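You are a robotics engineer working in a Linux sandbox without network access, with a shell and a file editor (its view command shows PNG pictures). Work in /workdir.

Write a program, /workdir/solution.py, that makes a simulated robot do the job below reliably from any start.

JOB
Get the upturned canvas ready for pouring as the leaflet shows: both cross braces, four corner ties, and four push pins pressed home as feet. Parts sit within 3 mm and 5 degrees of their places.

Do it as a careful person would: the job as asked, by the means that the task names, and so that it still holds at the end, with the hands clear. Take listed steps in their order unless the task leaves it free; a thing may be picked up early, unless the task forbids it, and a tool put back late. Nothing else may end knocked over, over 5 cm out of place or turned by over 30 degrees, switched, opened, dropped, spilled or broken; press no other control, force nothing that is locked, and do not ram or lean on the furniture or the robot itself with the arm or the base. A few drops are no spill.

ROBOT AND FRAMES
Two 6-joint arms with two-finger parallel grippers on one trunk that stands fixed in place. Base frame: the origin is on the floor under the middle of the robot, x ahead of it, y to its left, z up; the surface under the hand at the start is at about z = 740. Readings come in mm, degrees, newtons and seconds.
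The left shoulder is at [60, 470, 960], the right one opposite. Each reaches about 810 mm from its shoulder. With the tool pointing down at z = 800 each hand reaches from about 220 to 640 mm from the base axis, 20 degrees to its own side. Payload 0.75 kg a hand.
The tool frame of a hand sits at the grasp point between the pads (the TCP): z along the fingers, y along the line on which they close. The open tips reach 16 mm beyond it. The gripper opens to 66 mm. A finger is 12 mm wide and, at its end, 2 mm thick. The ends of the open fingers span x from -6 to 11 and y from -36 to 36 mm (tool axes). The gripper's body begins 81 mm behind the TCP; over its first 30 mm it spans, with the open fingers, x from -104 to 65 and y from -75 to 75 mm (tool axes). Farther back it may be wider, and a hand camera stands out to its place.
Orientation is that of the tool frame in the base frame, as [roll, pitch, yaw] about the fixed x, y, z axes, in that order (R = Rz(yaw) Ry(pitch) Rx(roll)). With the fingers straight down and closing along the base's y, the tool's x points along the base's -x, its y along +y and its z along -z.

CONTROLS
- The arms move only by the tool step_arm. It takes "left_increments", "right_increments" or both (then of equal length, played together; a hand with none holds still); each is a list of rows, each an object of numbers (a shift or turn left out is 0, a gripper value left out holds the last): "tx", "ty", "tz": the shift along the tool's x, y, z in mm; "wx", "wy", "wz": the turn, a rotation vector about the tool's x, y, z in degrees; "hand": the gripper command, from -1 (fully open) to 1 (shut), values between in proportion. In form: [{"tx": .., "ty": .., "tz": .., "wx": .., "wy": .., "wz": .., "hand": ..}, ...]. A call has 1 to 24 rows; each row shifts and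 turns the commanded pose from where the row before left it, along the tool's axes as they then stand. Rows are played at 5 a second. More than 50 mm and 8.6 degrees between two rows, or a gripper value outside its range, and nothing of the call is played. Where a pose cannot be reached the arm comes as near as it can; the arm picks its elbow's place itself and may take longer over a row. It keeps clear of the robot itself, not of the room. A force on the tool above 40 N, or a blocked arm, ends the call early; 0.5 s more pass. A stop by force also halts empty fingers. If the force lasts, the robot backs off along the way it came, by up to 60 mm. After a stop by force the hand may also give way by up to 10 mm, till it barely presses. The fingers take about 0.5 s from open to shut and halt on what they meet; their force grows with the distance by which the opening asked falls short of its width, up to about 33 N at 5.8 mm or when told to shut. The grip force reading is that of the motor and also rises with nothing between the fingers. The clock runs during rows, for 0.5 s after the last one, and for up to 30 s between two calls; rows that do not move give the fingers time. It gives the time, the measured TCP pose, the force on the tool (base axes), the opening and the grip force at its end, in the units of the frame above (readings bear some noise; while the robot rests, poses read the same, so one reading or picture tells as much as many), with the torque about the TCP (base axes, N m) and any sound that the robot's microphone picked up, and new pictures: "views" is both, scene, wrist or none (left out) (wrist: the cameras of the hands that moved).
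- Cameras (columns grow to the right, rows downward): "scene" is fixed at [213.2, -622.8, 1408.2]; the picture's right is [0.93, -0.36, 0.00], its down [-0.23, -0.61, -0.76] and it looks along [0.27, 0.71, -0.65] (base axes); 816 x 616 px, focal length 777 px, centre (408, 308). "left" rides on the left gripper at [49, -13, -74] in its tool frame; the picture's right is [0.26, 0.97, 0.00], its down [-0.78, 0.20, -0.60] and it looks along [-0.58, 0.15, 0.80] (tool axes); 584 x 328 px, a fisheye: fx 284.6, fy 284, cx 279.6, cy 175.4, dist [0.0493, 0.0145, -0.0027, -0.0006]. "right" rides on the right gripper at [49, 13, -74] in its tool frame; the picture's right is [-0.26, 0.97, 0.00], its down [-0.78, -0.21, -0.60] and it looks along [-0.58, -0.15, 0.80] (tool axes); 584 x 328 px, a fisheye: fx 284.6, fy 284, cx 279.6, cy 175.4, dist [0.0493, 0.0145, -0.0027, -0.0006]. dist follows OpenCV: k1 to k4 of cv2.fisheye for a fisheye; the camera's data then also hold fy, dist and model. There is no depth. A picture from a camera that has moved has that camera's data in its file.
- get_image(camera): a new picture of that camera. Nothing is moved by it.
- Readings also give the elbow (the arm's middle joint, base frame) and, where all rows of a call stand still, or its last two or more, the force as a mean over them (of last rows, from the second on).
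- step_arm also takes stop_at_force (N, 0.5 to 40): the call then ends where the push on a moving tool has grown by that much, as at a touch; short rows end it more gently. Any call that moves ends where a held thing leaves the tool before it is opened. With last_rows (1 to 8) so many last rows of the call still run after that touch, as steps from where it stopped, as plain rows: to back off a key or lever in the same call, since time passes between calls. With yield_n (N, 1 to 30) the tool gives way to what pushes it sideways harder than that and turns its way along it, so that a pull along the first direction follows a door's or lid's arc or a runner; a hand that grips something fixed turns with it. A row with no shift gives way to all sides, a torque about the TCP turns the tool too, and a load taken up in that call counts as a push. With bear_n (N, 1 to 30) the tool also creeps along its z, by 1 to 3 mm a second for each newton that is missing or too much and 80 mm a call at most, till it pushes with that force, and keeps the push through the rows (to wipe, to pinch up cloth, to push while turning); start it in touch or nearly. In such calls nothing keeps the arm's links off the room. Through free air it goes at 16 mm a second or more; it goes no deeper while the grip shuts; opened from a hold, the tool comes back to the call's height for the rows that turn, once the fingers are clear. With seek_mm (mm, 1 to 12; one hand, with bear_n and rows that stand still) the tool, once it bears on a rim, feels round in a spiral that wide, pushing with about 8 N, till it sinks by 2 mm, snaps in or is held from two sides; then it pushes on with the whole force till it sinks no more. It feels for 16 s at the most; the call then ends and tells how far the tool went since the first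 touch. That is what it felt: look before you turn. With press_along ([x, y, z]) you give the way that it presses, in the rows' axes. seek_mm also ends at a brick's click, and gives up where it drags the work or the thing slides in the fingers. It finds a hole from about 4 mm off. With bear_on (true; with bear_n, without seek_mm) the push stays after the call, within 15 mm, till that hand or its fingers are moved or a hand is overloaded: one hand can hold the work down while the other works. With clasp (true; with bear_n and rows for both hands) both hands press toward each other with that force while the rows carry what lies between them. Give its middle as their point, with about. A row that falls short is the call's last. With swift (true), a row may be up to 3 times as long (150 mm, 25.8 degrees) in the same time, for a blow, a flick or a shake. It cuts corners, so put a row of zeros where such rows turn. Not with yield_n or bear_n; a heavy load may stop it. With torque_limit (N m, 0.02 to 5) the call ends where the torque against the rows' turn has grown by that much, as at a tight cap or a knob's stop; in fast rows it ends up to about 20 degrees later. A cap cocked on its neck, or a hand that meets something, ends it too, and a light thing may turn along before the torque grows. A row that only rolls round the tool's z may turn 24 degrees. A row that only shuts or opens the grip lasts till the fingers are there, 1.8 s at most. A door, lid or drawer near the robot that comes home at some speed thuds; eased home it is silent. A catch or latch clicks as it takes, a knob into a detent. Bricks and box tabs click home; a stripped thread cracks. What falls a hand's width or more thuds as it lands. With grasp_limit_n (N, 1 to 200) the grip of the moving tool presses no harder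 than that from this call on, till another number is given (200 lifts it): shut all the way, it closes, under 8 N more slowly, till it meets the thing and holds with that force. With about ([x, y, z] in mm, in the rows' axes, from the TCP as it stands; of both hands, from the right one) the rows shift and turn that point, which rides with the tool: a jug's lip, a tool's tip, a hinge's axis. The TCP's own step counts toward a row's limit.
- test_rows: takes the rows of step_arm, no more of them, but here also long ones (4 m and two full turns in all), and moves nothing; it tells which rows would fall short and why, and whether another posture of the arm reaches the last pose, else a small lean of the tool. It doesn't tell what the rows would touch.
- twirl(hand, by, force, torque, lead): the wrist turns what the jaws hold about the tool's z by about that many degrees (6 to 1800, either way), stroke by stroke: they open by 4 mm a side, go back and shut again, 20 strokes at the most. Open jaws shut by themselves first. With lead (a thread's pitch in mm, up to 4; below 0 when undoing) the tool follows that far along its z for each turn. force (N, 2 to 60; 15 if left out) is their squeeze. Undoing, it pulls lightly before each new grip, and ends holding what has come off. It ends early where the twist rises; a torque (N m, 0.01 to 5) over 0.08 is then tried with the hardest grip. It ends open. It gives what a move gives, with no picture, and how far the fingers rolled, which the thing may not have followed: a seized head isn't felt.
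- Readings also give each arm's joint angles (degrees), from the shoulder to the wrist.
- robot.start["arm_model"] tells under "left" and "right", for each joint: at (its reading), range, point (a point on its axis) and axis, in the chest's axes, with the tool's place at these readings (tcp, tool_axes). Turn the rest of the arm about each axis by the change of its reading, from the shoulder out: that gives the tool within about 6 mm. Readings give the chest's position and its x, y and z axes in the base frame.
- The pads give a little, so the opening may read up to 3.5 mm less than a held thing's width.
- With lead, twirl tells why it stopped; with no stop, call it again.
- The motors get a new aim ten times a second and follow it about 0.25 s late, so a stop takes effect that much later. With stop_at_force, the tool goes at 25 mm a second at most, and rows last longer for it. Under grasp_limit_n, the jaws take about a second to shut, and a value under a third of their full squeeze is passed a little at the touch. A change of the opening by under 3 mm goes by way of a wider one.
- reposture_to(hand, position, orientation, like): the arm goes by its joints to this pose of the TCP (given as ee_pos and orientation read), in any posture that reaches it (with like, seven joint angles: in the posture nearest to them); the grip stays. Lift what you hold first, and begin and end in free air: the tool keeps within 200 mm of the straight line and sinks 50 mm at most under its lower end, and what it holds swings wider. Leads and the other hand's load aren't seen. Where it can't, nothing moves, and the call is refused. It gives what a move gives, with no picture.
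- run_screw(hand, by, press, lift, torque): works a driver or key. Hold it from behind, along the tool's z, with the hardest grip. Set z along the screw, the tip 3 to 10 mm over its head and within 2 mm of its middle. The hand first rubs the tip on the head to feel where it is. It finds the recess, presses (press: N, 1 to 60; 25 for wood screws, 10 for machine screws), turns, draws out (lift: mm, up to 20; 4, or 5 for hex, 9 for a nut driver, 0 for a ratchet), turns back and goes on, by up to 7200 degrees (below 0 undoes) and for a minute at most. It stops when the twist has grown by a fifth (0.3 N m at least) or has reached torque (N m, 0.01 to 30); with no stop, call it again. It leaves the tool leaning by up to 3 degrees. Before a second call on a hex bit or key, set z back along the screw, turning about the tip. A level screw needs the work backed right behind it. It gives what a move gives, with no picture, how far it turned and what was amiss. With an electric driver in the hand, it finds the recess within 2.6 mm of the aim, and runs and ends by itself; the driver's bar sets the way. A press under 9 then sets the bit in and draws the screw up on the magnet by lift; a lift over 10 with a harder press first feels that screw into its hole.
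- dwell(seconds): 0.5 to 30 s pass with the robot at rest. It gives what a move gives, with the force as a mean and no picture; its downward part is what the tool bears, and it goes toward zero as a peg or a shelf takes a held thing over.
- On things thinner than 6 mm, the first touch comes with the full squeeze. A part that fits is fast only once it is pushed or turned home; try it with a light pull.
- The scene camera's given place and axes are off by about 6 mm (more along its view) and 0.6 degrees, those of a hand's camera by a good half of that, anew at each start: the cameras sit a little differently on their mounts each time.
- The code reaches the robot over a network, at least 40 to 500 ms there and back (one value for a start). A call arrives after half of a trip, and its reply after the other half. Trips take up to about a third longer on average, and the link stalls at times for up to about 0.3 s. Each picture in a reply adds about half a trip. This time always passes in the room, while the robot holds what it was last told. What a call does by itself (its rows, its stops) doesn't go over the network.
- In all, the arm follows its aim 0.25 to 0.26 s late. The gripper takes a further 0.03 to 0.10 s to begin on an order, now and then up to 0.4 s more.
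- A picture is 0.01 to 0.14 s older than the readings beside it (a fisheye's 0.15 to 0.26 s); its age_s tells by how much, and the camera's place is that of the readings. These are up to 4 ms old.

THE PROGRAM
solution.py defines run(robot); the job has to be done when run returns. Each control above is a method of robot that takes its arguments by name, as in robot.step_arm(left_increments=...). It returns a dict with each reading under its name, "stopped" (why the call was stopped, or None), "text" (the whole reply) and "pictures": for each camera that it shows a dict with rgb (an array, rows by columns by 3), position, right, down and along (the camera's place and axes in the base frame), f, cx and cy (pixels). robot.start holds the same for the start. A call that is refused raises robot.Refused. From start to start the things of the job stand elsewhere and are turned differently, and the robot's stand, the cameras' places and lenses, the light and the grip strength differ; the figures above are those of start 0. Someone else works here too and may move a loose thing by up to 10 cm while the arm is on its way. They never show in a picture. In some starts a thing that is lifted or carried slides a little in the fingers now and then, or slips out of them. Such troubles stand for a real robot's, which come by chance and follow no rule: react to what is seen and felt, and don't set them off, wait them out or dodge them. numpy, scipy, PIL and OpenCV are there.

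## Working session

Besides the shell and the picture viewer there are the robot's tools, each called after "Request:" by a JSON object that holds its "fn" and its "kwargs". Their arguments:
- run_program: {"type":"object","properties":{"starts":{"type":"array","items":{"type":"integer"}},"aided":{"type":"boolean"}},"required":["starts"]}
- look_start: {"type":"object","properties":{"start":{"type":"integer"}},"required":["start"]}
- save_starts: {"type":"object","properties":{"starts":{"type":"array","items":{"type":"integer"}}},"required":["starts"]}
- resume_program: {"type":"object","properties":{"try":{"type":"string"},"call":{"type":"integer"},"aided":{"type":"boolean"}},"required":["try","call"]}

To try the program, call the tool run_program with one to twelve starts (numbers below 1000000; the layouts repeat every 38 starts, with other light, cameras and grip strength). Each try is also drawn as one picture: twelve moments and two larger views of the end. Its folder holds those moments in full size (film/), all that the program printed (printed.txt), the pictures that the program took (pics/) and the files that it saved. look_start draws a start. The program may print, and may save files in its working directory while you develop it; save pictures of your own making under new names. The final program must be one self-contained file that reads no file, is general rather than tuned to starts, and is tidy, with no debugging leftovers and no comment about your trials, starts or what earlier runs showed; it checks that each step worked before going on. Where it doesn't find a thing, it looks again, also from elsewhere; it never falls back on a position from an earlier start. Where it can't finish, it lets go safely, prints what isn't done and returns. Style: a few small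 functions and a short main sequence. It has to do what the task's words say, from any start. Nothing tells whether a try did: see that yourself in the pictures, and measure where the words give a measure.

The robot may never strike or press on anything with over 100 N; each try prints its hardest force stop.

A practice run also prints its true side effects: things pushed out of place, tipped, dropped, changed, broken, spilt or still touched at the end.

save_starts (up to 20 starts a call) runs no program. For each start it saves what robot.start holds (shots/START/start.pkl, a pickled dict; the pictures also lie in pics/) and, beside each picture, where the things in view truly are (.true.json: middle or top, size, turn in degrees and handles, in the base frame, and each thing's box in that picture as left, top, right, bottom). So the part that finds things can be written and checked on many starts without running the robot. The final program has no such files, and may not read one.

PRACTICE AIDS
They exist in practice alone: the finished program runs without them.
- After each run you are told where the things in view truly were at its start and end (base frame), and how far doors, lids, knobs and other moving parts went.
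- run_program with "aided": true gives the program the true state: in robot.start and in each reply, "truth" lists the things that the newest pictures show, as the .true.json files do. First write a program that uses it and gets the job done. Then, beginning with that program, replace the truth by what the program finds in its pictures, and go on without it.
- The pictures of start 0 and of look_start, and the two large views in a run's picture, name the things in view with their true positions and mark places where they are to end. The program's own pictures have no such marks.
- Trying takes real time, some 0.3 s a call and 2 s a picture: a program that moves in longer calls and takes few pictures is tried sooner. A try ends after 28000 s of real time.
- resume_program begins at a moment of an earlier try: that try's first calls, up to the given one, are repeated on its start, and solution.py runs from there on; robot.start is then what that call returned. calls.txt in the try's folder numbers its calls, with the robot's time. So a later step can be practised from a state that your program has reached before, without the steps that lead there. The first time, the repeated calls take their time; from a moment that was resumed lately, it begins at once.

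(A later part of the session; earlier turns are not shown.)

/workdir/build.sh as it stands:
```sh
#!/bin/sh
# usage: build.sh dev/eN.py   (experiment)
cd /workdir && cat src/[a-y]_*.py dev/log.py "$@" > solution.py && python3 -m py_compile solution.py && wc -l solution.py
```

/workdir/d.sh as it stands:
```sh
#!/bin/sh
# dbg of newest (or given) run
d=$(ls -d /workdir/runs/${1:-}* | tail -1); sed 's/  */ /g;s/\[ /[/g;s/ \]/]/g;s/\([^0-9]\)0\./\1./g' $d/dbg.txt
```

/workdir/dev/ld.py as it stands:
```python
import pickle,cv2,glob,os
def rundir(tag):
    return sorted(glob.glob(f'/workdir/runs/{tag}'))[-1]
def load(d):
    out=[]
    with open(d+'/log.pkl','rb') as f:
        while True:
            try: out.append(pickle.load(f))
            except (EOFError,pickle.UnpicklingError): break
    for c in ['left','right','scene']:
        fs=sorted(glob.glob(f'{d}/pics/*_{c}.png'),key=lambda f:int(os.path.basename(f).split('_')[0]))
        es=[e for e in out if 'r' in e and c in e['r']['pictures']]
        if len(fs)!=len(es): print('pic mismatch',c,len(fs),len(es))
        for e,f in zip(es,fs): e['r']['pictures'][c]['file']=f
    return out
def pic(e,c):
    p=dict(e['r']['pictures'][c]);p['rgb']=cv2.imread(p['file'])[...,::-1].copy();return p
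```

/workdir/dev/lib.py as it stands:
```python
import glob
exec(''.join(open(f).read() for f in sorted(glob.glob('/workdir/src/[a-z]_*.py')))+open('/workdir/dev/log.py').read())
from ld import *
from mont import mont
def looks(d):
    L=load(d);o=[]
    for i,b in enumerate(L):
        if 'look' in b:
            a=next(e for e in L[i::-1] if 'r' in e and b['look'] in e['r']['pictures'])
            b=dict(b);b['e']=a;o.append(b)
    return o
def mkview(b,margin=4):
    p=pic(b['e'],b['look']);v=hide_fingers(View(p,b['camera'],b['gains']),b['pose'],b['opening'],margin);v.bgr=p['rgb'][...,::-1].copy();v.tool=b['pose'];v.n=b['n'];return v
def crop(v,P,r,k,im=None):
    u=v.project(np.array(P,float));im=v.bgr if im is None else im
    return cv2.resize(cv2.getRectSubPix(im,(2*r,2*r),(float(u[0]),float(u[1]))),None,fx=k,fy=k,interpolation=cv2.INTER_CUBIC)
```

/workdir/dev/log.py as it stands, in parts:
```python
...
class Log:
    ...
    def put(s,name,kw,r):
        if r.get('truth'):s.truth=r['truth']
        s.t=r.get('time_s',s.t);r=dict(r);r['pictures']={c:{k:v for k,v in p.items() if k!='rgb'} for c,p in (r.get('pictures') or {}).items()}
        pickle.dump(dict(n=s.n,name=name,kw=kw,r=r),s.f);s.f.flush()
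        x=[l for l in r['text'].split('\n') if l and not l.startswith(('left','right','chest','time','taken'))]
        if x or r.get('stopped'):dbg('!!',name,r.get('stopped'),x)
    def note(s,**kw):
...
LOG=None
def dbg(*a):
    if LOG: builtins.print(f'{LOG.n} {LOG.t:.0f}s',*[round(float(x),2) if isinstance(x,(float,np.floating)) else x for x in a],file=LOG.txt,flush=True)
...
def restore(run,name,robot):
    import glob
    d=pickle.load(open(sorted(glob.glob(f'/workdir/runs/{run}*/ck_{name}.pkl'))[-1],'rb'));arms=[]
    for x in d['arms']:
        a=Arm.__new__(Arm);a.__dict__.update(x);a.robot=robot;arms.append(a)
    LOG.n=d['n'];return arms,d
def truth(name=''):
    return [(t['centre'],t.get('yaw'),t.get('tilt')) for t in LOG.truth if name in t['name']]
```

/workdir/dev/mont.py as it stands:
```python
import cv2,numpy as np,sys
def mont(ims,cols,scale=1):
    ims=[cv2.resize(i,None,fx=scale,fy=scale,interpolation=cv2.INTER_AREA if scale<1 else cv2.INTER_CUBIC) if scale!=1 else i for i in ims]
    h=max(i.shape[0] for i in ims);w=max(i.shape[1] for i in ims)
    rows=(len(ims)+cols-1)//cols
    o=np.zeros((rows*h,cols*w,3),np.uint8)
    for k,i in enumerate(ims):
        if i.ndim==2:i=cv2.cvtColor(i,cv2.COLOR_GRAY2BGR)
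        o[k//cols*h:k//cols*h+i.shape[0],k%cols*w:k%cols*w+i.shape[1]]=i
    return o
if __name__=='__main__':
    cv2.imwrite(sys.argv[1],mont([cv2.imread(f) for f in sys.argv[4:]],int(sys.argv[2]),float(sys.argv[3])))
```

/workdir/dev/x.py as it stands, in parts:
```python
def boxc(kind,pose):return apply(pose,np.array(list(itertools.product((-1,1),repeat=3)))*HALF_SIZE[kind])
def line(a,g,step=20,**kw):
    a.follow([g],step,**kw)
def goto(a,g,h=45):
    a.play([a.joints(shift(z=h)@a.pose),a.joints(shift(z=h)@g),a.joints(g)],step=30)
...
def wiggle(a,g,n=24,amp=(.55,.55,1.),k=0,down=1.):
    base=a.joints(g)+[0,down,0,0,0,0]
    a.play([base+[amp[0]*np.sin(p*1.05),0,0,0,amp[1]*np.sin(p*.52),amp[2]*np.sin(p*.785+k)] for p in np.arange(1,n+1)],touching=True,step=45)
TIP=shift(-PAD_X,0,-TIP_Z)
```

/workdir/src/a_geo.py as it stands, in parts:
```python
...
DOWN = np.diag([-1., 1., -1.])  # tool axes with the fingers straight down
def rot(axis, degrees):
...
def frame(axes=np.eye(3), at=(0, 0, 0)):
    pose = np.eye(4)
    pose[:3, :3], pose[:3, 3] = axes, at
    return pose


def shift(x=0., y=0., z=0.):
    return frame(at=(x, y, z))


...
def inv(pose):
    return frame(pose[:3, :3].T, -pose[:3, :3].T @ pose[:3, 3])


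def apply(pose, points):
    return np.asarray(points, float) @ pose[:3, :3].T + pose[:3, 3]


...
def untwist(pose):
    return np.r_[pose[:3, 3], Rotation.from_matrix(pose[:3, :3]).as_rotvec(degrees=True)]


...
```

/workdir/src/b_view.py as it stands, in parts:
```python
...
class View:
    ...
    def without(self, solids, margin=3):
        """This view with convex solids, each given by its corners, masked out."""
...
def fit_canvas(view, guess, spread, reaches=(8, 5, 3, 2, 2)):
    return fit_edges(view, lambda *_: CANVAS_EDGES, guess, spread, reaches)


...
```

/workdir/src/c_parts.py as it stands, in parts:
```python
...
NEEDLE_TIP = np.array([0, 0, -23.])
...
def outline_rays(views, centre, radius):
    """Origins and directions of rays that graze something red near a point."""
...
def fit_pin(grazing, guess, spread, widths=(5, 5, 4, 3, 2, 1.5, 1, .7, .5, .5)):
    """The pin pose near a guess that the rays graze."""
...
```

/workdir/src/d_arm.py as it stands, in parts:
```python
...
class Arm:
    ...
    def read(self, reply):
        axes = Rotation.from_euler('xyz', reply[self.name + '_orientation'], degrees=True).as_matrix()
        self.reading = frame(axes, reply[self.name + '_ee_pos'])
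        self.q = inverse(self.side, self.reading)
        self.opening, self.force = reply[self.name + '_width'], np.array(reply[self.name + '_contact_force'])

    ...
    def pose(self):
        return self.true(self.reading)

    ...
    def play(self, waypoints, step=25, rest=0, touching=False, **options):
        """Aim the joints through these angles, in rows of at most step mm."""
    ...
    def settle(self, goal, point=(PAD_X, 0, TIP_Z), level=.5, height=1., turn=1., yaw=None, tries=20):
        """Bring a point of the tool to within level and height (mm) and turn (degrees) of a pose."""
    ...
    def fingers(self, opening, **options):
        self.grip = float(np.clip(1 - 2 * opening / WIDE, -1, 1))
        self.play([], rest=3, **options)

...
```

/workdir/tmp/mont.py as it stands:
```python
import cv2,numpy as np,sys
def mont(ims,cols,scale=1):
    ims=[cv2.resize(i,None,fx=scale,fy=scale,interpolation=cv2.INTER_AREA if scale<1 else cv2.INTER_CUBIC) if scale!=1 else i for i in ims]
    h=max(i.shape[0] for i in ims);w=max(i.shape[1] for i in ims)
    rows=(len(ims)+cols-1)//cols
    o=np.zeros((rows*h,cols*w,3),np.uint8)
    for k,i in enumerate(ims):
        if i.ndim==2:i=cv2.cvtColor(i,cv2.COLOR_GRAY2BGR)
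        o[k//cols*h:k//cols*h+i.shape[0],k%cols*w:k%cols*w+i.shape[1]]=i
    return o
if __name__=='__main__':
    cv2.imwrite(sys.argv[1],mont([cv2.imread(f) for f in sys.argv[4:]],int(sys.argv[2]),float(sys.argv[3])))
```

Request:
{"fn": "resume_program", "kwargs": {"try": "011_start16", "call": 40, "aided": true}}

```text
start 16: the program ran to its end; ended at 209 s after 78 calls; force stops 0; side effects: none; picture: runs/013_start16/film.png
truly, at the start (base frame, mm): upturned canvas middle [435.0, 52.0, 759.0], turned -90.0 degrees; cross brace middle [435.0, 198.0, 751.0], turned 180.0 degrees; cross brace middle [435.0, 246.0, 751.0], turned 180.0 degrees; corner tie middle [309.0, -162.0, 750.0], turned -122.0 degrees; corner tie middle [409.0, -146.0, 750.0], turned -92.0 degrees; corner tie middle [461.0, -146.0, 750.0], turned -89.0 degrees; corner tie middle [513.0, -146.0, 750.0], turned -94.0 degrees; red push pin middle [268.0, 136.0, 749.0], turned 136.0 degrees; red push pin middle [409.0, 296.0, 767.0], turned 90.0 degrees; red push pin middle [294.0, 275.0, 751.0], turned -77.0 degrees; red push pin middle [582.0, 172.0, 749.0], turned 176.0 degrees; prep board middle [435.0, 52.0, 748.0], turned -90.0 degrees; yellow t-shirt middle [412.0, 430.0, 763.0], its own corners (two of the hem, then the upper outer ends) [[321.0, 439.0, 742.0], [370.0, 361.0, 755.0], [437.0, 329.0, 751.0], [410.0, 537.0, 741.0]], the middle of its top edge [503.0, 366.0, 754.0], 24% lying open; purple t-shirt middle [399.0, -347.0, 761.0], its own corners (two of the hem, then the upper outer ends) [[356.0, -355.0, 745.0], [342.0, -328.0, 742.0], [385.0, -392.0, 741.0], [342.0, -274.0, 741.0]], the middle of its top edge [438.0, -358.0, 746.0], 27%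 lying open; leaflet middle [693.0, 52.0, 873.0], turned -90.0 degrees
truly, at the end (base frame, mm): upturned canvas middle [435.0, 52.0, 759.0], turned -90.0 degrees; cross brace middle [435.0, 198.0, 751.0], turned 180.0 degrees; cross brace middle [435.0, 246.0, 751.0], turned 180.0 degrees; corner tie middle [309.0, -162.0, 750.0], turned -122.0 degrees; corner tie middle [369.0, -14.0, 769.0], turned -45.0 degrees; corner tie middle [461.0, -146.0, 750.0], turned -89.0 degrees; corner tie middle [513.0, -146.0, 750.0], turned -94.0 degrees; red push pin middle [268.0, 136.0, 749.0], turned 136.0 degrees; red push pin middle [342.0, 139.0, 776.0], turned 71.0 degrees; red push pin middle [293.0, 276.0, 751.0], turned -78.0 degrees; red push pin middle [582.0, 172.0, 749.0], turned 176.0 degrees; prep board middle [435.0, 52.0, 748.0], turned -90.0 degrees; yellow t-shirt middle [412.0, 430.0, 763.0], its own corners (two of the hem, then the upper outer ends) [[321.0, 439.0, 742.0], [370.0, 361.0, 755.0], [437.0, 329.0, 751.0], [410.0, 537.0, 741.0]], the middle of its top edge [503.0, 366.0, 754.0], 24% lying open; leaflet middle [693.0, 52.0, 873.0], turned -90.0 degrees; purple t-shirt middle [399.0, -347.0, 761.0], its own corners (two of the hem, then the upper outer ends) [[356.0, -355.0, 745.0], [342.0, -328.0, 742.0], [385.0, -392.0, 741.0], [342.0, -274.0, 741.0]], the middle of its top edge [438.0, -358.0, 746.0], 27% lying open; folded teal t-shirt middle [650.0, -329.0, 770.0], turned -89.0 degrees
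```

```bash
cd /workdir; ./d.sh; cat > dev/sh.py <<'E'
from lib import *
import sys
# sh.py run n0 n1 [cols scale]
B=[b for b in looks(rundir(sys.argv[1]+'*')) if int(sys.argv[2])<=b['n']<=int(sys.argv[3])]
ims=[]
for b in B:
    im=cv2.imread(b['e']['r']['pictures'][b['look']]['file']);cv2.putText(im,f"{b['n']} {b['look'][0]}",(5,320),0,.6,(0,255,255),2);ims.append(im)
cv2.imwrite('/workdir/tmp/a.jpg',mont(ims,int(sys.argv[4]) if len(sys.argv)>4 else 3,float(sys.argv[5]) if len(sys.argv)>5 else .75));print(len(ims))
E
cd dev; python3 sh.py 013 0 999
```

```text
43 105s pin 141.67 .91 [-1.09 .93 -.79 .07 -.57 -.] gap 40.2
54 120s closed 12.5 [-1.2 .9 .4]
55 122s [1.1 -1. -2.1]
58 126s pin 54.56 .88 [.76 .04 -1.17 .11 1.6 .] gap 12.5
59 126s look 55.52 .9 [.36 .05 -.58 .16 .54 -.] canvas 30 .65 [-1.13 .97 .02 .07 .05 .09]
59 126s rel [-.44 2.06 16.91 .61 1.88 -.17] [([343.0, 146.0, 794.0], 75.0, 0)] [([435.0, 52.0, 759.0], -90.0, 0)]
65 133s look 56.81 .95 [.65 -.01 -.73 .66 1.9 -.] canvas 34 .89 [-.22 -.32 .06 .14 .15 -.04]
65 133s rel [-.47 .59 9.69 1.07 2.18 -.33] [([342.0, 145.0, 788.0], 75.0, 1)] [([435.0, 52.0, 759.0], -90.0, 0)]
65 133s CHECKPOINT pinhover
66 135s down 6 [1.14 -2.11 5.57 -.21 -.05 -.18] [1.5 -3.3 -1.2]
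67 137s down 2 [2.32 -1.56 5.24 -.08 -.44 .15] [-.3 -.6 6.9]
68 139s down -3 [3.07 -2.06 3.65 -.06 -.86 -.21] [-3.2 1.7 12.2]
69 141s down -10 [4.79 -3.09 1.47 -.27 -1.14 .02] [-5. 3.8 20.]
70 141s look 52.76 .74 [.33 -.02 -.42 .58 .88 .] canvas 27 .73 [.81 .31 .84 .04 .02 .13]
70 141s rel [4.42 -3.38 .13 .29 -.3 -.1] [([342.0, 139.0, 778.0], 75.0, 5)] [([435.0, 52.0, 759.0], -90.0, 0)]
73 144s look 145.52 .61 [1.14 .85 1.23 -2.96 -1.11 .] canvas 48 .63 [-.3 .26 -1.01 -.03 -.06 .05]
73 144s rel [4.58 -3.78 -1.31 -2.73 -.84 -.16] [([342.0, 139.0, 776.0], 72.0, 3)] [([435.0, 52.0, 759.0], -90.0, 0)]
75 147s [([268.0, 136.0, 749.0], 136.0, 91), ([342.0, 139.0, 776.0], 70.0, 3), ([293.0, 276.0, 751.0], -78.0, 77), ([582.0, 172.0, 749.0], 176.0, 91)]
75 147s CHECKPOINT pinin
82 160s seen 117 .79 [-.07 .21 .3 -.21 .69 -.12]
89 170s closed 18.7 [-2.17 -1.42 -2.43 .57 -.49 -.37]
91 172s held 18.7 87 .78 [1.17 -1.45 1.47 -1.83 -.12 .2] [-1.13 .13 -.93 -1.26 .38 -.16]
93 176s look 67 .6 [.05 -.05 -.23 .31 -.38 .04] canvas 100 .91 [.09 .02 .05 -.12 -.04 .03]
93 176s CHECKPOINT tiehover
106 191s look 86 .77 [.06 .05 .14 .55 .06 .05] canvas 57 .85 [-.22 -.22 -.14 .05 -.03 .01]
106 191s False rel [-.47 1.89 8.69 1.02 .41 .01]
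107 192s down 6 [-.39 .6 3.52 .03 .14 -.05] [4.7 7.3 -1.3]
108 194s down 3 [-.27 .8 1.11 .23 .15 -.05] [-2.8 -4.8 1.]
109 195s down 0 [-. .24 -.42 -.06 .03 -.04] [.3 .4 2.4]
110 196s down -3 [-.19 .01 -1.1 .14 .14 -.04] [-3.1 -5.5 4.8]
111 196s look 86 .77 [-.1 -.04 -.04 -.24 .19 -.02] canvas 62 .9 [.12 .06 -1.94 .02 . .04]
111 196s rel [-.18 .1 .82 -.09 .35 -.11] [([309.0, -162.0, 750.0], -122.0, 0), ([369.0, -14.0, 768.0], -45.0, 1), ([461.0, -146.0, 750.0], -89.0, 0), ([513.0, -146.0, 750.0], -94.0, 0)] [([435.0, 52.0, 758.0], -90.0, 0)]
112 200s wig [.02 -.6 .17 -.18 .14 -.3] [.9 .9 10.]
113 203s wig [-.07 -.42 .04 -.06 -.05 -.1] [-.5 -.8 4.6]
114 203s look 79 .71 [-. -.03 .25 -.64 .19 .15] canvas 59 .86 [-.02 .03 .22 .05 .04 -.13]
114 203s rel [-.32 -.44 .09 -.69 .2 .18] [([309.0, -162.0, 750.0], -122.0, 0), ([369.0, -14.0, 768.0], -45.0, 0), ([461.0, -146.0, 750.0], -89.0, 0), ([513.0, -146.0, 750.0], -94.0, 0)] [([435.0, 52.0, 759.0], -90.0, 0)]
118 209s [([309.0, -162.0, 750.0], -122.0, 0), ([369.0, -14.0, 769.0], -45.0, 0), ([461.0, -146.0, 750.0], -89.0, 0), ([513.0, -146.0, 750.0], -94.0, 0)]
14
```

View /workdir/tmp/a.jpg

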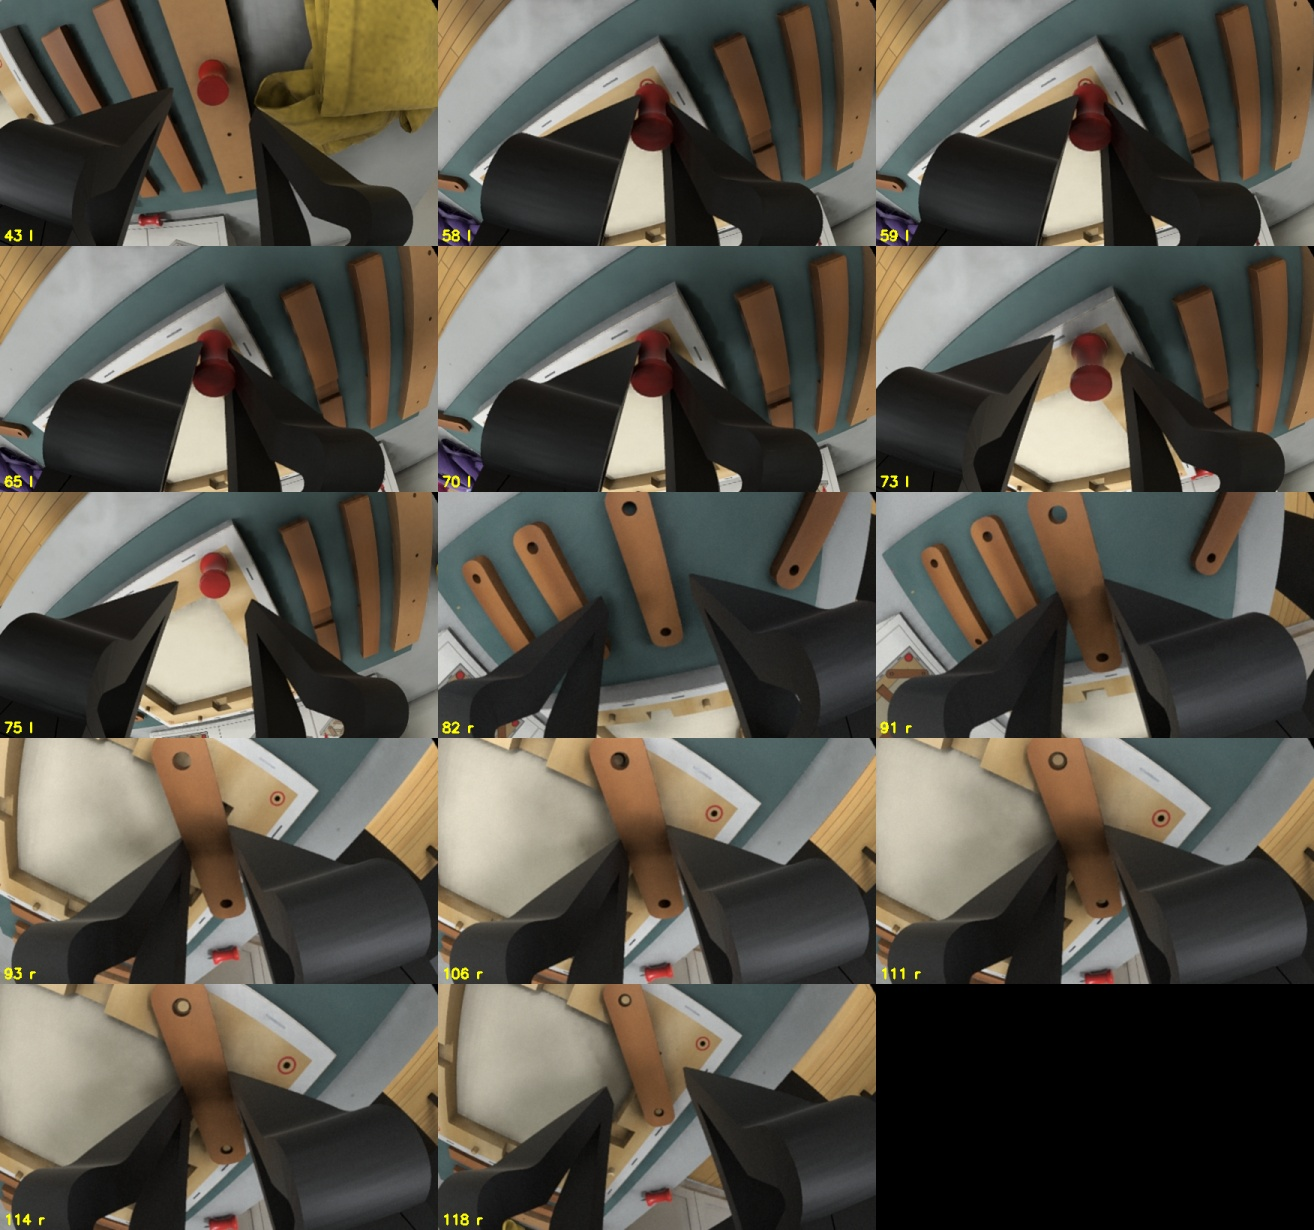

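```bash
cd /workdir && cat > dev/e8.py <<'E'
def run(robot):
    robot=Log(robot);arms,d=restore('013','pinhover',robot);L,R=arms;C,W,held,S=d['C'],d['W'],d['held'],d['S']
    a=L;tip=apply(held,NEEDLE_TIP);held=frame(DOWN,tip)@shift(z=23)
    rel=lambda:np.r_[apply(inv(C@S)@a.pose@held,NEEDLE_TIP)-NEEDLE_TIP,untwist(inv(C@S)@a.pose@held)[3:5]]
    def look():
        nonlocal C
        v=a.look();P=a.pose@held
        c=fit_canvas(v.without([boxc('pin',P)]),C,[3,3,1,.1,.1,.5]);C=c.pose
        dbg('  look',rel(),[t for t in truth('pin') if abs(t[0][0]-343)<25],truth('canvas'))
    for t,(off,opt) in enumerate([((0,0),'line'),((0,0),'wig'),((1.5,0),'wig'),((0,0),dict(bear_n=6,seek_mm=3)),((0,2),dict(bear_n=6,seek_mm=4)),((0,0),dict(bear_n=25,seek_mm=4))]):
        O=shift(*off)
        line(a,shift(z=22)@C@S@O@inv(held),8);line(a,shift(z=11)@C@S@O@inv(held),4);dbg('arrive',rel())
        ok=a.settle(shift(z=10)@C@S@O@inv(held),tip,level=.5,height=1,turn=1.5,tries=12)
        dbg('TRIAL',t,opt,ok);look()
        if opt=='wig':
            for k in range(2):wiggle(a,shift(z=6)@C@S@O@inv(held),24,(.5,.45,0),k,.9);dbg('wig',rel(),a.force)
        elif opt=='line':
            for z in (7,4,1):line(a,shift(z=z)@C@S@O@inv(held),2,touching=True);dbg('down',z,rel(),a.force)
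        else:
            line(a,shift(z=7)@C@S@O@inv(held),2,touching=True);dbg('down',rel(),a.force)
            try:a.play([],rest=12,touching=True,**opt)
            except Stopped as e:pass
        dbg('after',rel(),a.force);look()
        line(a,shift(z=13)@a.pose,3);dbg('up',rel(),a.force);look()
E
./build.sh dev/x.py dev/e8.py; sed -i "s/if x or r.get('stopped'):dbg('!!',name,r.get('stopped'),x)/if x:dbg('!!',x)/" dev/log.py
```

```text
707 solution.py
```

Request:
{"fn": "resume_program", "kwargs": {"try": "013_start16", "call": 65, "aided": true}}

```text
start 16: the program ran to its end; ended at 284 s after 72 calls; force stops 0; side effects: prep pin2 is still touched; picture: runs/014_start16/film.png
truly, at the start (base frame, mm): upturned canvas middle [435.0, 52.0, 759.0], turned -90.0 degrees; cross brace middle [435.0, 198.0, 751.0], turned 180.0 degrees; cross brace middle [435.0, 246.0, 751.0], turned 180.0 degrees; corner tie middle [309.0, -162.0, 750.0], turned -122.0 degrees; corner tie middle [409.0, -146.0, 750.0], turned -92.0 degrees; corner tie middle [461.0, -146.0, 750.0], turned -89.0 degrees; corner tie middle [513.0, -146.0, 750.0], turned -94.0 degrees; red push pin middle [268.0, 136.0, 749.0], turned 136.0 degrees; red push pin middle [409.0, 296.0, 767.0], turned 90.0 degrees; red push pin middle [294.0, 275.0, 751.0], turned -77.0 degrees; red push pin middle [582.0, 172.0, 749.0], turned 176.0 degrees; prep board middle [435.0, 52.0, 748.0], turned -90.0 degrees; yellow t-shirt middle [412.0, 430.0, 763.0], its own corners (two of the hem, then the upper outer ends) [[321.0, 439.0, 742.0], [370.0, 361.0, 755.0], [437.0, 329.0, 751.0], [410.0, 537.0, 741.0]], the middle of its top edge [503.0, 366.0, 754.0], 24% lying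 open; purple t-shirt middle [399.0, -347.0, 761.0], its own corners (two of the hem, then the upper outer ends) [[356.0, -355.0, 745.0], [342.0, -328.0, 742.0], [385.0, -392.0, 741.0], [342.0, -274.0, 741.0]], the middle of its top edge [438.0, -358.0, 746.0], 27% lying open; leaflet middle [693.0, 52.0, 873.0], turned -90.0 degrees
truly, at the end (base frame, mm): upturned canvas middle [431.0, 52.0, 762.0], turned -89.0 degrees; cross brace middle [435.0, 198.0, 751.0], turned 180.0 degrees; cross brace middle [435.0, 246.0, 751.0], turned 180.0 degrees; corner tie middle [309.0, -162.0, 750.0], turned -122.0 degrees; corner tie middle [409.0, -146.0, 750.0], turned -92.0 degrees; corner tie middle [461.0, -146.0, 750.0], turned -89.0 degrees; corner tie middle [513.0, -146.0, 750.0], turned -94.0 degrees; red push pin middle [268.0, 136.0, 749.0], turned 136.0 degrees; red push pin middle [337.0, 143.0, 784.0], turned 78.0 degrees; red push pin middle [294.0, 276.0, 751.0], turned -79.0 degrees; red push pin middle [582.0, 172.0, 749.0], turned 176.0 degrees; prep board middle [435.0, 52.0, 748.0], turned -90.0 degrees; purple t-shirt middle [399.0, -347.0, 761.0], its own corners (two of the hem, then the upper outer ends) [[356.0, -355.0, 745.0], [342.0, -328.0, 742.0], [385.0, -392.0, 741.0], [342.0, -274.0, 741.0]], the middle of its top edge [438.0, -358.0, 746.0], 27% lying open; teal paint jar middle [350.0, -550.0, 772.0], turned -100.0 degrees; yellow t-shirt middle [412.0, 430.0, 763.0], its own corners (two of the hem, then the upper outer ends) [[321.0, 439.0, 742.0], [370.0, 361.0, 755.0], [437.0, 329.0, 751.0], [410.0, 537.0, 741.0]], the middle of its top edge [503.0, 366.0, 754.0], 24% lying open; gold paint jar middle [335.0, -635.0, 772.0], turned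 -83.0 degrees
```

```bash
cd /workdir; head -3 runs/013*/calls.txt; ./d.sh | cut -c1-260
```

```text
1 1.9 s step_arm
2 4.7 s step_arm
3 8.1 s step_arm
67 137s arrive [-.18 .22 9.53 .17 .19]
67 137s TRIAL 0 line True
68 137s look [.23 -.44 9.09 .17 .18] [([342.0, 143.0, 788.0], 76.0, 1)] [([435.0, 52.0, 759.0], -90.0, 0)]
69 139s down 7 [1.21 -2.11 7.35 -.21 -.21] [.1 -1.3 .9]
70 140s down 4 [1.1 -.71 4.38 .11 -.24] [-.6 -1.1 2.6]
71 142s down 1 [1.04 -.47 3.23 -.15 -.23] [-.3 1. 4.9]
71 142s after [1.04 -.47 3.23 -.15 -.23] [-.3 1. 4.9]
72 142s look [1.11 .71 2.65 -.15 -.24] [([342.0, 143.0, 782.0], 75.0, 1)] [([434.0, 52.0, 759.0], -90.0, 0)]
73 144s up [-.44 .36 14.07 -.29 .38] [-.2 -.5 -2.7]
74 144s look [.12 .17 14.97 -.28 .35] [([341.0, 144.0, 793.0], 76.0, 1)] [([434.0, 53.0, 759.0], -90.0, 0)]
76 148s arrive [1.17 -2.24 12.46 -.04 -.35]
82 154s TRIAL 1 wig True
83 154s look [.71 .58 9.64 -.02 -.27] [([341.0, 144.0, 789.0], 76.0, 1)] [([434.0, 53.0, 759.0], -90.0, 0)]
84 160s wig [-.13 .53 3.84 .02 .13] [.1 -.1 4.1]
85 166s wig [-.19 .51 3.72 .03 .23] [-.5 -1. 1.9]
85 166s after [-.19 .51 3.72 .03 .23] [-.5 -1. 1.9]
86 166s look [.88 .79 3.21 .03 .23] [([341.0, 145.0, 783.0], 76.0, 1)] [([433.0, 53.0, 759.0], -90.0, 0)]
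87 169s up [-.57 .57 15.54 -.01 .73] [.4 .4 -1.]
88 169s look [-.42 .65 16.57 -. .69] [([340.0, 146.0, 795.0], 76.0, 1)] [([432.0, 54.0, 759.0], -90.0, 0)]
90 172s arrive [2.58 .59 12.36 -.03 -.21]
91 173s TRIAL 2 wig True
92 173s look [1.89 .09 9.3 . .09] [([341.0, 144.0, 788.0], 76.0, 1)] [([432.0, 54.0, 759.0], -90.0, 0)]
93 179s wig [.49 .39 4.24 -.04 .39] [-2.3 2. .7]
94 185s wig [.85 .32 4.14 -.05 .39] [-.8 1.1 1.7]
94 185s after [.85 .32 4.14 -.05 .39] [-.8 1.1 1.7]
95 185s look [.8 .7 3.85 -.04 .39] [([340.0, 145.0, 783.0], 76.0, 1)] [([433.0, 53.0, 759.0], -90.0, 0)]
96 187s up [-.5 .46 16.65 -.1 .49] [.3 -.3 -2.8]
97 187s look [-.79 .69 16.91 -.1 .48] [([340.0, 146.0, 796.0], 76.0, 1)] [([433.0, 53.0, 759.0], -90.0, 0)]
99 190s arrive [.9 -1.46 11.84 -.22 .]
108 200s TRIAL 3 {'bear_n': 6, 'seek_mm': 3} True
109 200s look [.43 -.93 9.36 -.26 -.33] [([339.0, 144.0, 788.0], 75.0, 0)] [([433.0, 53.0, 759.0], -90.0, 0)]
110 202s down [-.44 .35 6.67 .13 .17] [-2.2 3.3 .8]
111 220s !! step_arm None ['the left tool went since the first touch: [.3, -.1, -2.2]']
111 220s after [.34 .68 .64 .18 .25] [-4.5 6.8 9.3]
112 220s look [.62 .71 .45 .18 .25] [([340.0, 145.0, 779.0], 75.0, 0)] [([432.0, 54.0, 759.0], -90.0, 0)]
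113 222s up [.99 .19 2.46 .07 .35] [.8 -.8 -3.4]
114 222s look [.1 .41 2.44 .07 .35] [([340.0, 145.0, 782.0], 75.0, 0)] [([433.0, 53.0, 761.0], -90.0, 0)]
116 226s arrive [-1.07 .69 10.72 .01 -.04]
119 230s TRIAL 4 {'bear_n': 6, 'seek_mm': 4} True
120 230s look [.62 3.19 9.57 -.07 .08] [([341.0, 147.0, 789.0], 76.0, 0)] [([433.0, 55.0, 764.0], -90.0, 2)]
121 232s down [.74 2.55 7.94 -.03 -.39] [1.6 -.6 .]
122 250s !! step_arm None ['the left tool went since the first touch: [.9, 9.5, -.3]']
122 250s after [-5.15 10.23 .5 .12 -1.42] [4.7 -3.1 5.9]
123 250s look [-3.26 11.12 .57 .12 -1.42] [([341.0, 155.0, 779.0], 78.0, 2)] [([432.0, 61.0, 759.0], -91.0, 0)]
124 252s up [-14.03 13.18 5.83 .05 -1.71] [2.9 -2.6 -3.2]
125 252s look [-13.86 13.64 6.22 .06 -1.71] [([335.0, 165.0, 785.0], 78.0, 2)] [([424.0, 70.0, 762.0], -92.0, 1)]
127 256s arrive [1.12 1.02 12.23 .04 -.08]
131 261s TRIAL 5 {'bear_n': 25, 'seek_mm': 4} True
132 261s look [2. 1.83 10.34 .05 -.29] [([336.0, 145.0, 789.0], 76.0, 0)] [([429.0, 54.0, 764.0], -89.0, 2)]
133 263s down [3.91 .62 8.86 -.02 -.75] [.4 -1.3 .6]
134 281s !! step_arm None ['the left tool went since the first touch: [4.1, 1.0, -.6]']
134 281s after [6.22 4.54 .67 .27 -2.19] [8. -4.4 5.6]
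135 281s look [3.54 3.77 .85 .26 -2.2] [([340.0, 144.0, 779.0], 78.0, 2)] [([433.0, 52.0, 759.0], -90.0, 0)]
136 283s up [2.49 .98 5.79 .15 -3.33] [2.6 -3.5 -3.5]
137 283s look [3.35 2.61 5.84 .14 -3.33] [([337.0, 143.0, 784.0], 78.0, 3)] [([431.0, 52.0, 762.0], -89.0, 1)]
```

```bash
cd /workdir && cat >> dev/x.py <<'E'
def side(a,P,yaw,pitch=48,back=12,up=8):
    g=frame(rot('z',yaw)@rot('y',-pitch)@DOWN,P+[0,0,up+22])@TIP@shift(z=-back)
    a.grip=-1;goto(a,g,30);a.play([],rest=1);return a.look()
E
cat > dev/e9.py <<'E'
def run(robot):
    robot=Log(robot);arms,d=restore('013','pinhover',robot);L,R=arms;C,W,held,S=d['C'],d['W'],d['held'],d['S']
    a=L;a.read(robot.start);a.aim=a.q+[0,1.5,0,0,0,0];LOG.n=112;C=shift(-3,2)@C
    T=lambda:dbg('  truth',[t for t in truth('pin') if abs(t[0][0]-343)<25],truth('canvas'))
    try:a.play([a.q.copy()],touching=True)
    except Stopped:pass
    dbg(a.force);a.fingers(40);a.look();T();line(a,shift(z=40)@a.pose,8)
    H=(C@S)[:3,3]
    def measure():
        nonlocal C
        for yaw in (-90,0):
            v=side(a,H,yaw);c=fit_canvas(v.without([boxc('pin',C@S)]),C,[3,3,2,.3,.3,1]);C=c.pose
            f=fit_pin(outline_rays([v],H,25),C@S,(2,2,4,3,3,1));dbg('side',c.matched,f.share,untwist(inv(C@S)@f.pose))
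        T()
    measure()
    a.fingers(0);G=shift(z=14.7)@frame(DOWN)@TIP
    goto(a,shift(z=12)@C@S@G,20);a.settle(shift(z=8)@C@S@G,level=1)
    for z in (4,0,-4,-8,-14,-20,-28):
        try:line(a,shift(z=z)@C@S@G,3,touching=True)
        except Stopped:break
        dbg('press',z,untwist(inv(C@S)@a.pose@inv(G)),a.force,a.aim-a.q)
    a.look();T()
    line(a,shift(z=30)@a.pose,8);measure()
E
./build.sh dev/x.py dev/e9.py
```

```text
709 solution.py
```

Request:
{"fn": "resume_program", "kwargs": {"try": "014_start16", "call": 112, "aided": true}}

```text
start 16: the program ran to its end; ended at 281 s after 32 calls; force stops 1, the hardest at 42 N; side effects: none; picture: runs/015_start16/film.png
truly, at the start (base frame, mm): upturned canvas middle [435.0, 52.0, 759.0], turned -90.0 degrees; cross brace middle [435.0, 198.0, 751.0], turned 180.0 degrees; cross brace middle [435.0, 246.0, 751.0], turned 180.0 degrees; corner tie middle [309.0, -162.0, 750.0], turned -122.0 degrees; corner tie middle [409.0, -146.0, 750.0], turned -92.0 degrees; corner tie middle [461.0, -146.0, 750.0], turned -89.0 degrees; corner tie middle [513.0, -146.0, 750.0], turned -94.0 degrees; red push pin middle [268.0, 136.0, 749.0], turned 136.0 degrees; red push pin middle [409.0, 296.0, 767.0], turned 90.0 degrees; red push pin middle [294.0, 275.0, 751.0], turned -77.0 degrees; red push pin middle [582.0, 172.0, 749.0], turned 176.0 degrees; prep board middle [435.0, 52.0, 748.0], turned -90.0 degrees; yellow t-shirt middle [412.0, 430.0, 763.0], its own corners (two of the hem, then the upper outer ends) [[321.0, 439.0, 742.0], [370.0, 361.0, 755.0], [437.0, 329.0, 751.0], [410.0, 537.0, 741.0]], the middle of its top edge [503.0, 366.0, 754.0], 24% lying open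; purple t-shirt middle [399.0, -347.0, 761.0], its own corners (two of the hem, then the upper outer ends) [[356.0, -355.0, 745.0], [342.0, -328.0, 742.0], [385.0, -392.0, 741.0], [342.0, -274.0, 741.0]], the middle of its top edge [438.0, -358.0, 746.0], 27% lying open; leaflet middle [693.0, 52.0, 873.0], turned -90.0 degrees
truly, at the end (base frame, mm): upturned canvas middle [435.0, 51.0, 759.0], turned -90.0 degrees; cross brace middle [435.0, 198.0, 751.0], turned -180.0 degrees; cross brace middle [435.0, 246.0, 751.0], turned -180.0 degrees; corner tie middle [309.0, -162.0, 750.0], turned -122.0 degrees; corner tie middle [409.0, -146.0, 750.0], turned -92.0 degrees; corner tie middle [461.0, -146.0, 750.0], turned -89.0 degrees; corner tie middle [513.0, -146.0, 750.0], turned -94.0 degrees; red push pin middle [268.0, 136.0, 749.0], turned 136.0 degrees; red push pin middle [343.0, 142.0, 775.0], turned 76.0 degrees; red push pin middle [294.0, 276.0, 751.0], turned -79.0 degrees; red push pin middle [582.0, 172.0, 749.0], turned 176.0 degrees; prep board middle [435.0, 52.0, 748.0], turned -90.0 degrees; purple t-shirt middle [399.0, -347.0, 761.0], its own corners (two of the hem, then the upper outer ends) [[356.0, -355.0, 745.0], [342.0, -328.0, 742.0], [385.0, -392.0, 741.0], [342.0, -274.0, 741.0]], the middle of its top edge [438.0, -358.0, 746.0], 27% lying open; teal paint jar middle [350.0, -550.0, 772.0], turned -100.0 degrees; yellow t-shirt middle [412.0, 430.0, 763.0], its own corners (two of the hem, then the upper outer ends) [[321.0, 439.0, 742.0], [370.0, 361.0, 755.0], [437.0, 329.0, 751.0], [410.0, 537.0, 741.0]], the middle of its top edge [503.0, 366.0, 754.0], 24% lying open; gold paint jar middle [335.0, -635.0, 772.0], turned -83.0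 degrees
```

```bash
cd /workdir; ./d.sh | cut -c1-260; cd dev; python3 sh.py 015 0 999 2 1
```

```text
113 222s [1.7 -.9 -.8]
115 223s truth [([342.0, 143.0, 779.0], 76.0, 1)] [([434.0, 52.0, 759.0], -90.0, 0)]
119 231s side 406 .81 [1.04 -.78 3.2 1.13 .75 .]
123 239s side 334 .8 [1. 1.24 3.45 -1.11 .31 -.]
123 239s truth [([342.0, 143.0, 779.0], 76.0, 1)] [([434.0, 52.0, 759.0], -90.0, 0)]
129 250s press 4 [.9 .2 5.06 -.04 -.22 .02] [-.5 2.3 4.3] [-.2 .8 .2 .14 -.14 -.33]
130 252s press 0 [3.43 -.1 5.24 -.07 -.92 -.03] [.5 .5 12.2] [-.14 1.31 .4 .1 .01 -.23]
131 254s press -4 [6.3 -.18 5.42 -.11 -1.62 .01] [-.4 1.5 14.2] [-.06 1.77 .49 .08 .12 -.21]
132 256s press -8 [9.32 -.24 4.81 -.14 -2.33 -.04] [. . 17.3] [-.07 2.12 .64 .07 .39 -.19]
133 258s !! ['heard: snap']
133 258s press -14 [8.65 -.09 2.35 -.12 -2.13 -.04] [-4. 4.6 23.3] [-.08 2.53 .73 .04 -.29 -.23]
134 261s press -20 [9.76 .02 2.55 -.23 -2.43 .09] [-5.7 6.3 30.3] [-.14 3.27 .8 .15 -.89 -.22]
135 264s !! ['stops so far: 1, the hardest at 42 N', 'stopped in row 13 (left hand): the force on the tool passed its limit at 42 N (the readings are from after the stop); the commanded pose is now the measured one']
136 264s truth [([343.0, 142.0, 775.0], 76.0, 1)] [([435.0, 51.0, 759.0], -90.0, 0)]
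137 267s !! ['stops so far: 1, the hardest at 42 N']
138 270s !! ['stops so far: 1, the hardest at 42 N']
139 272s !! ['stops so far: 1, the hardest at 42 N']
140 272s side 400 .83 [1.29 -.94 -1.01 1.45 .94 .]
141 278s !! ['stops so far: 1, the hardest at 42 N']
142 279s !! ['stops so far: 1, the hardest at 42 N']
143 280s !! ['stops so far: 1, the hardest at 42 N']
144 280s side 350 .87 [1.77 1.57 -1.38 .03 1.04 .]
144 280s truth [([343.0, 142.0, 775.0], 76.0, 1)] [([435.0, 51.0, 759.0], -90.0, 0)]
6
```

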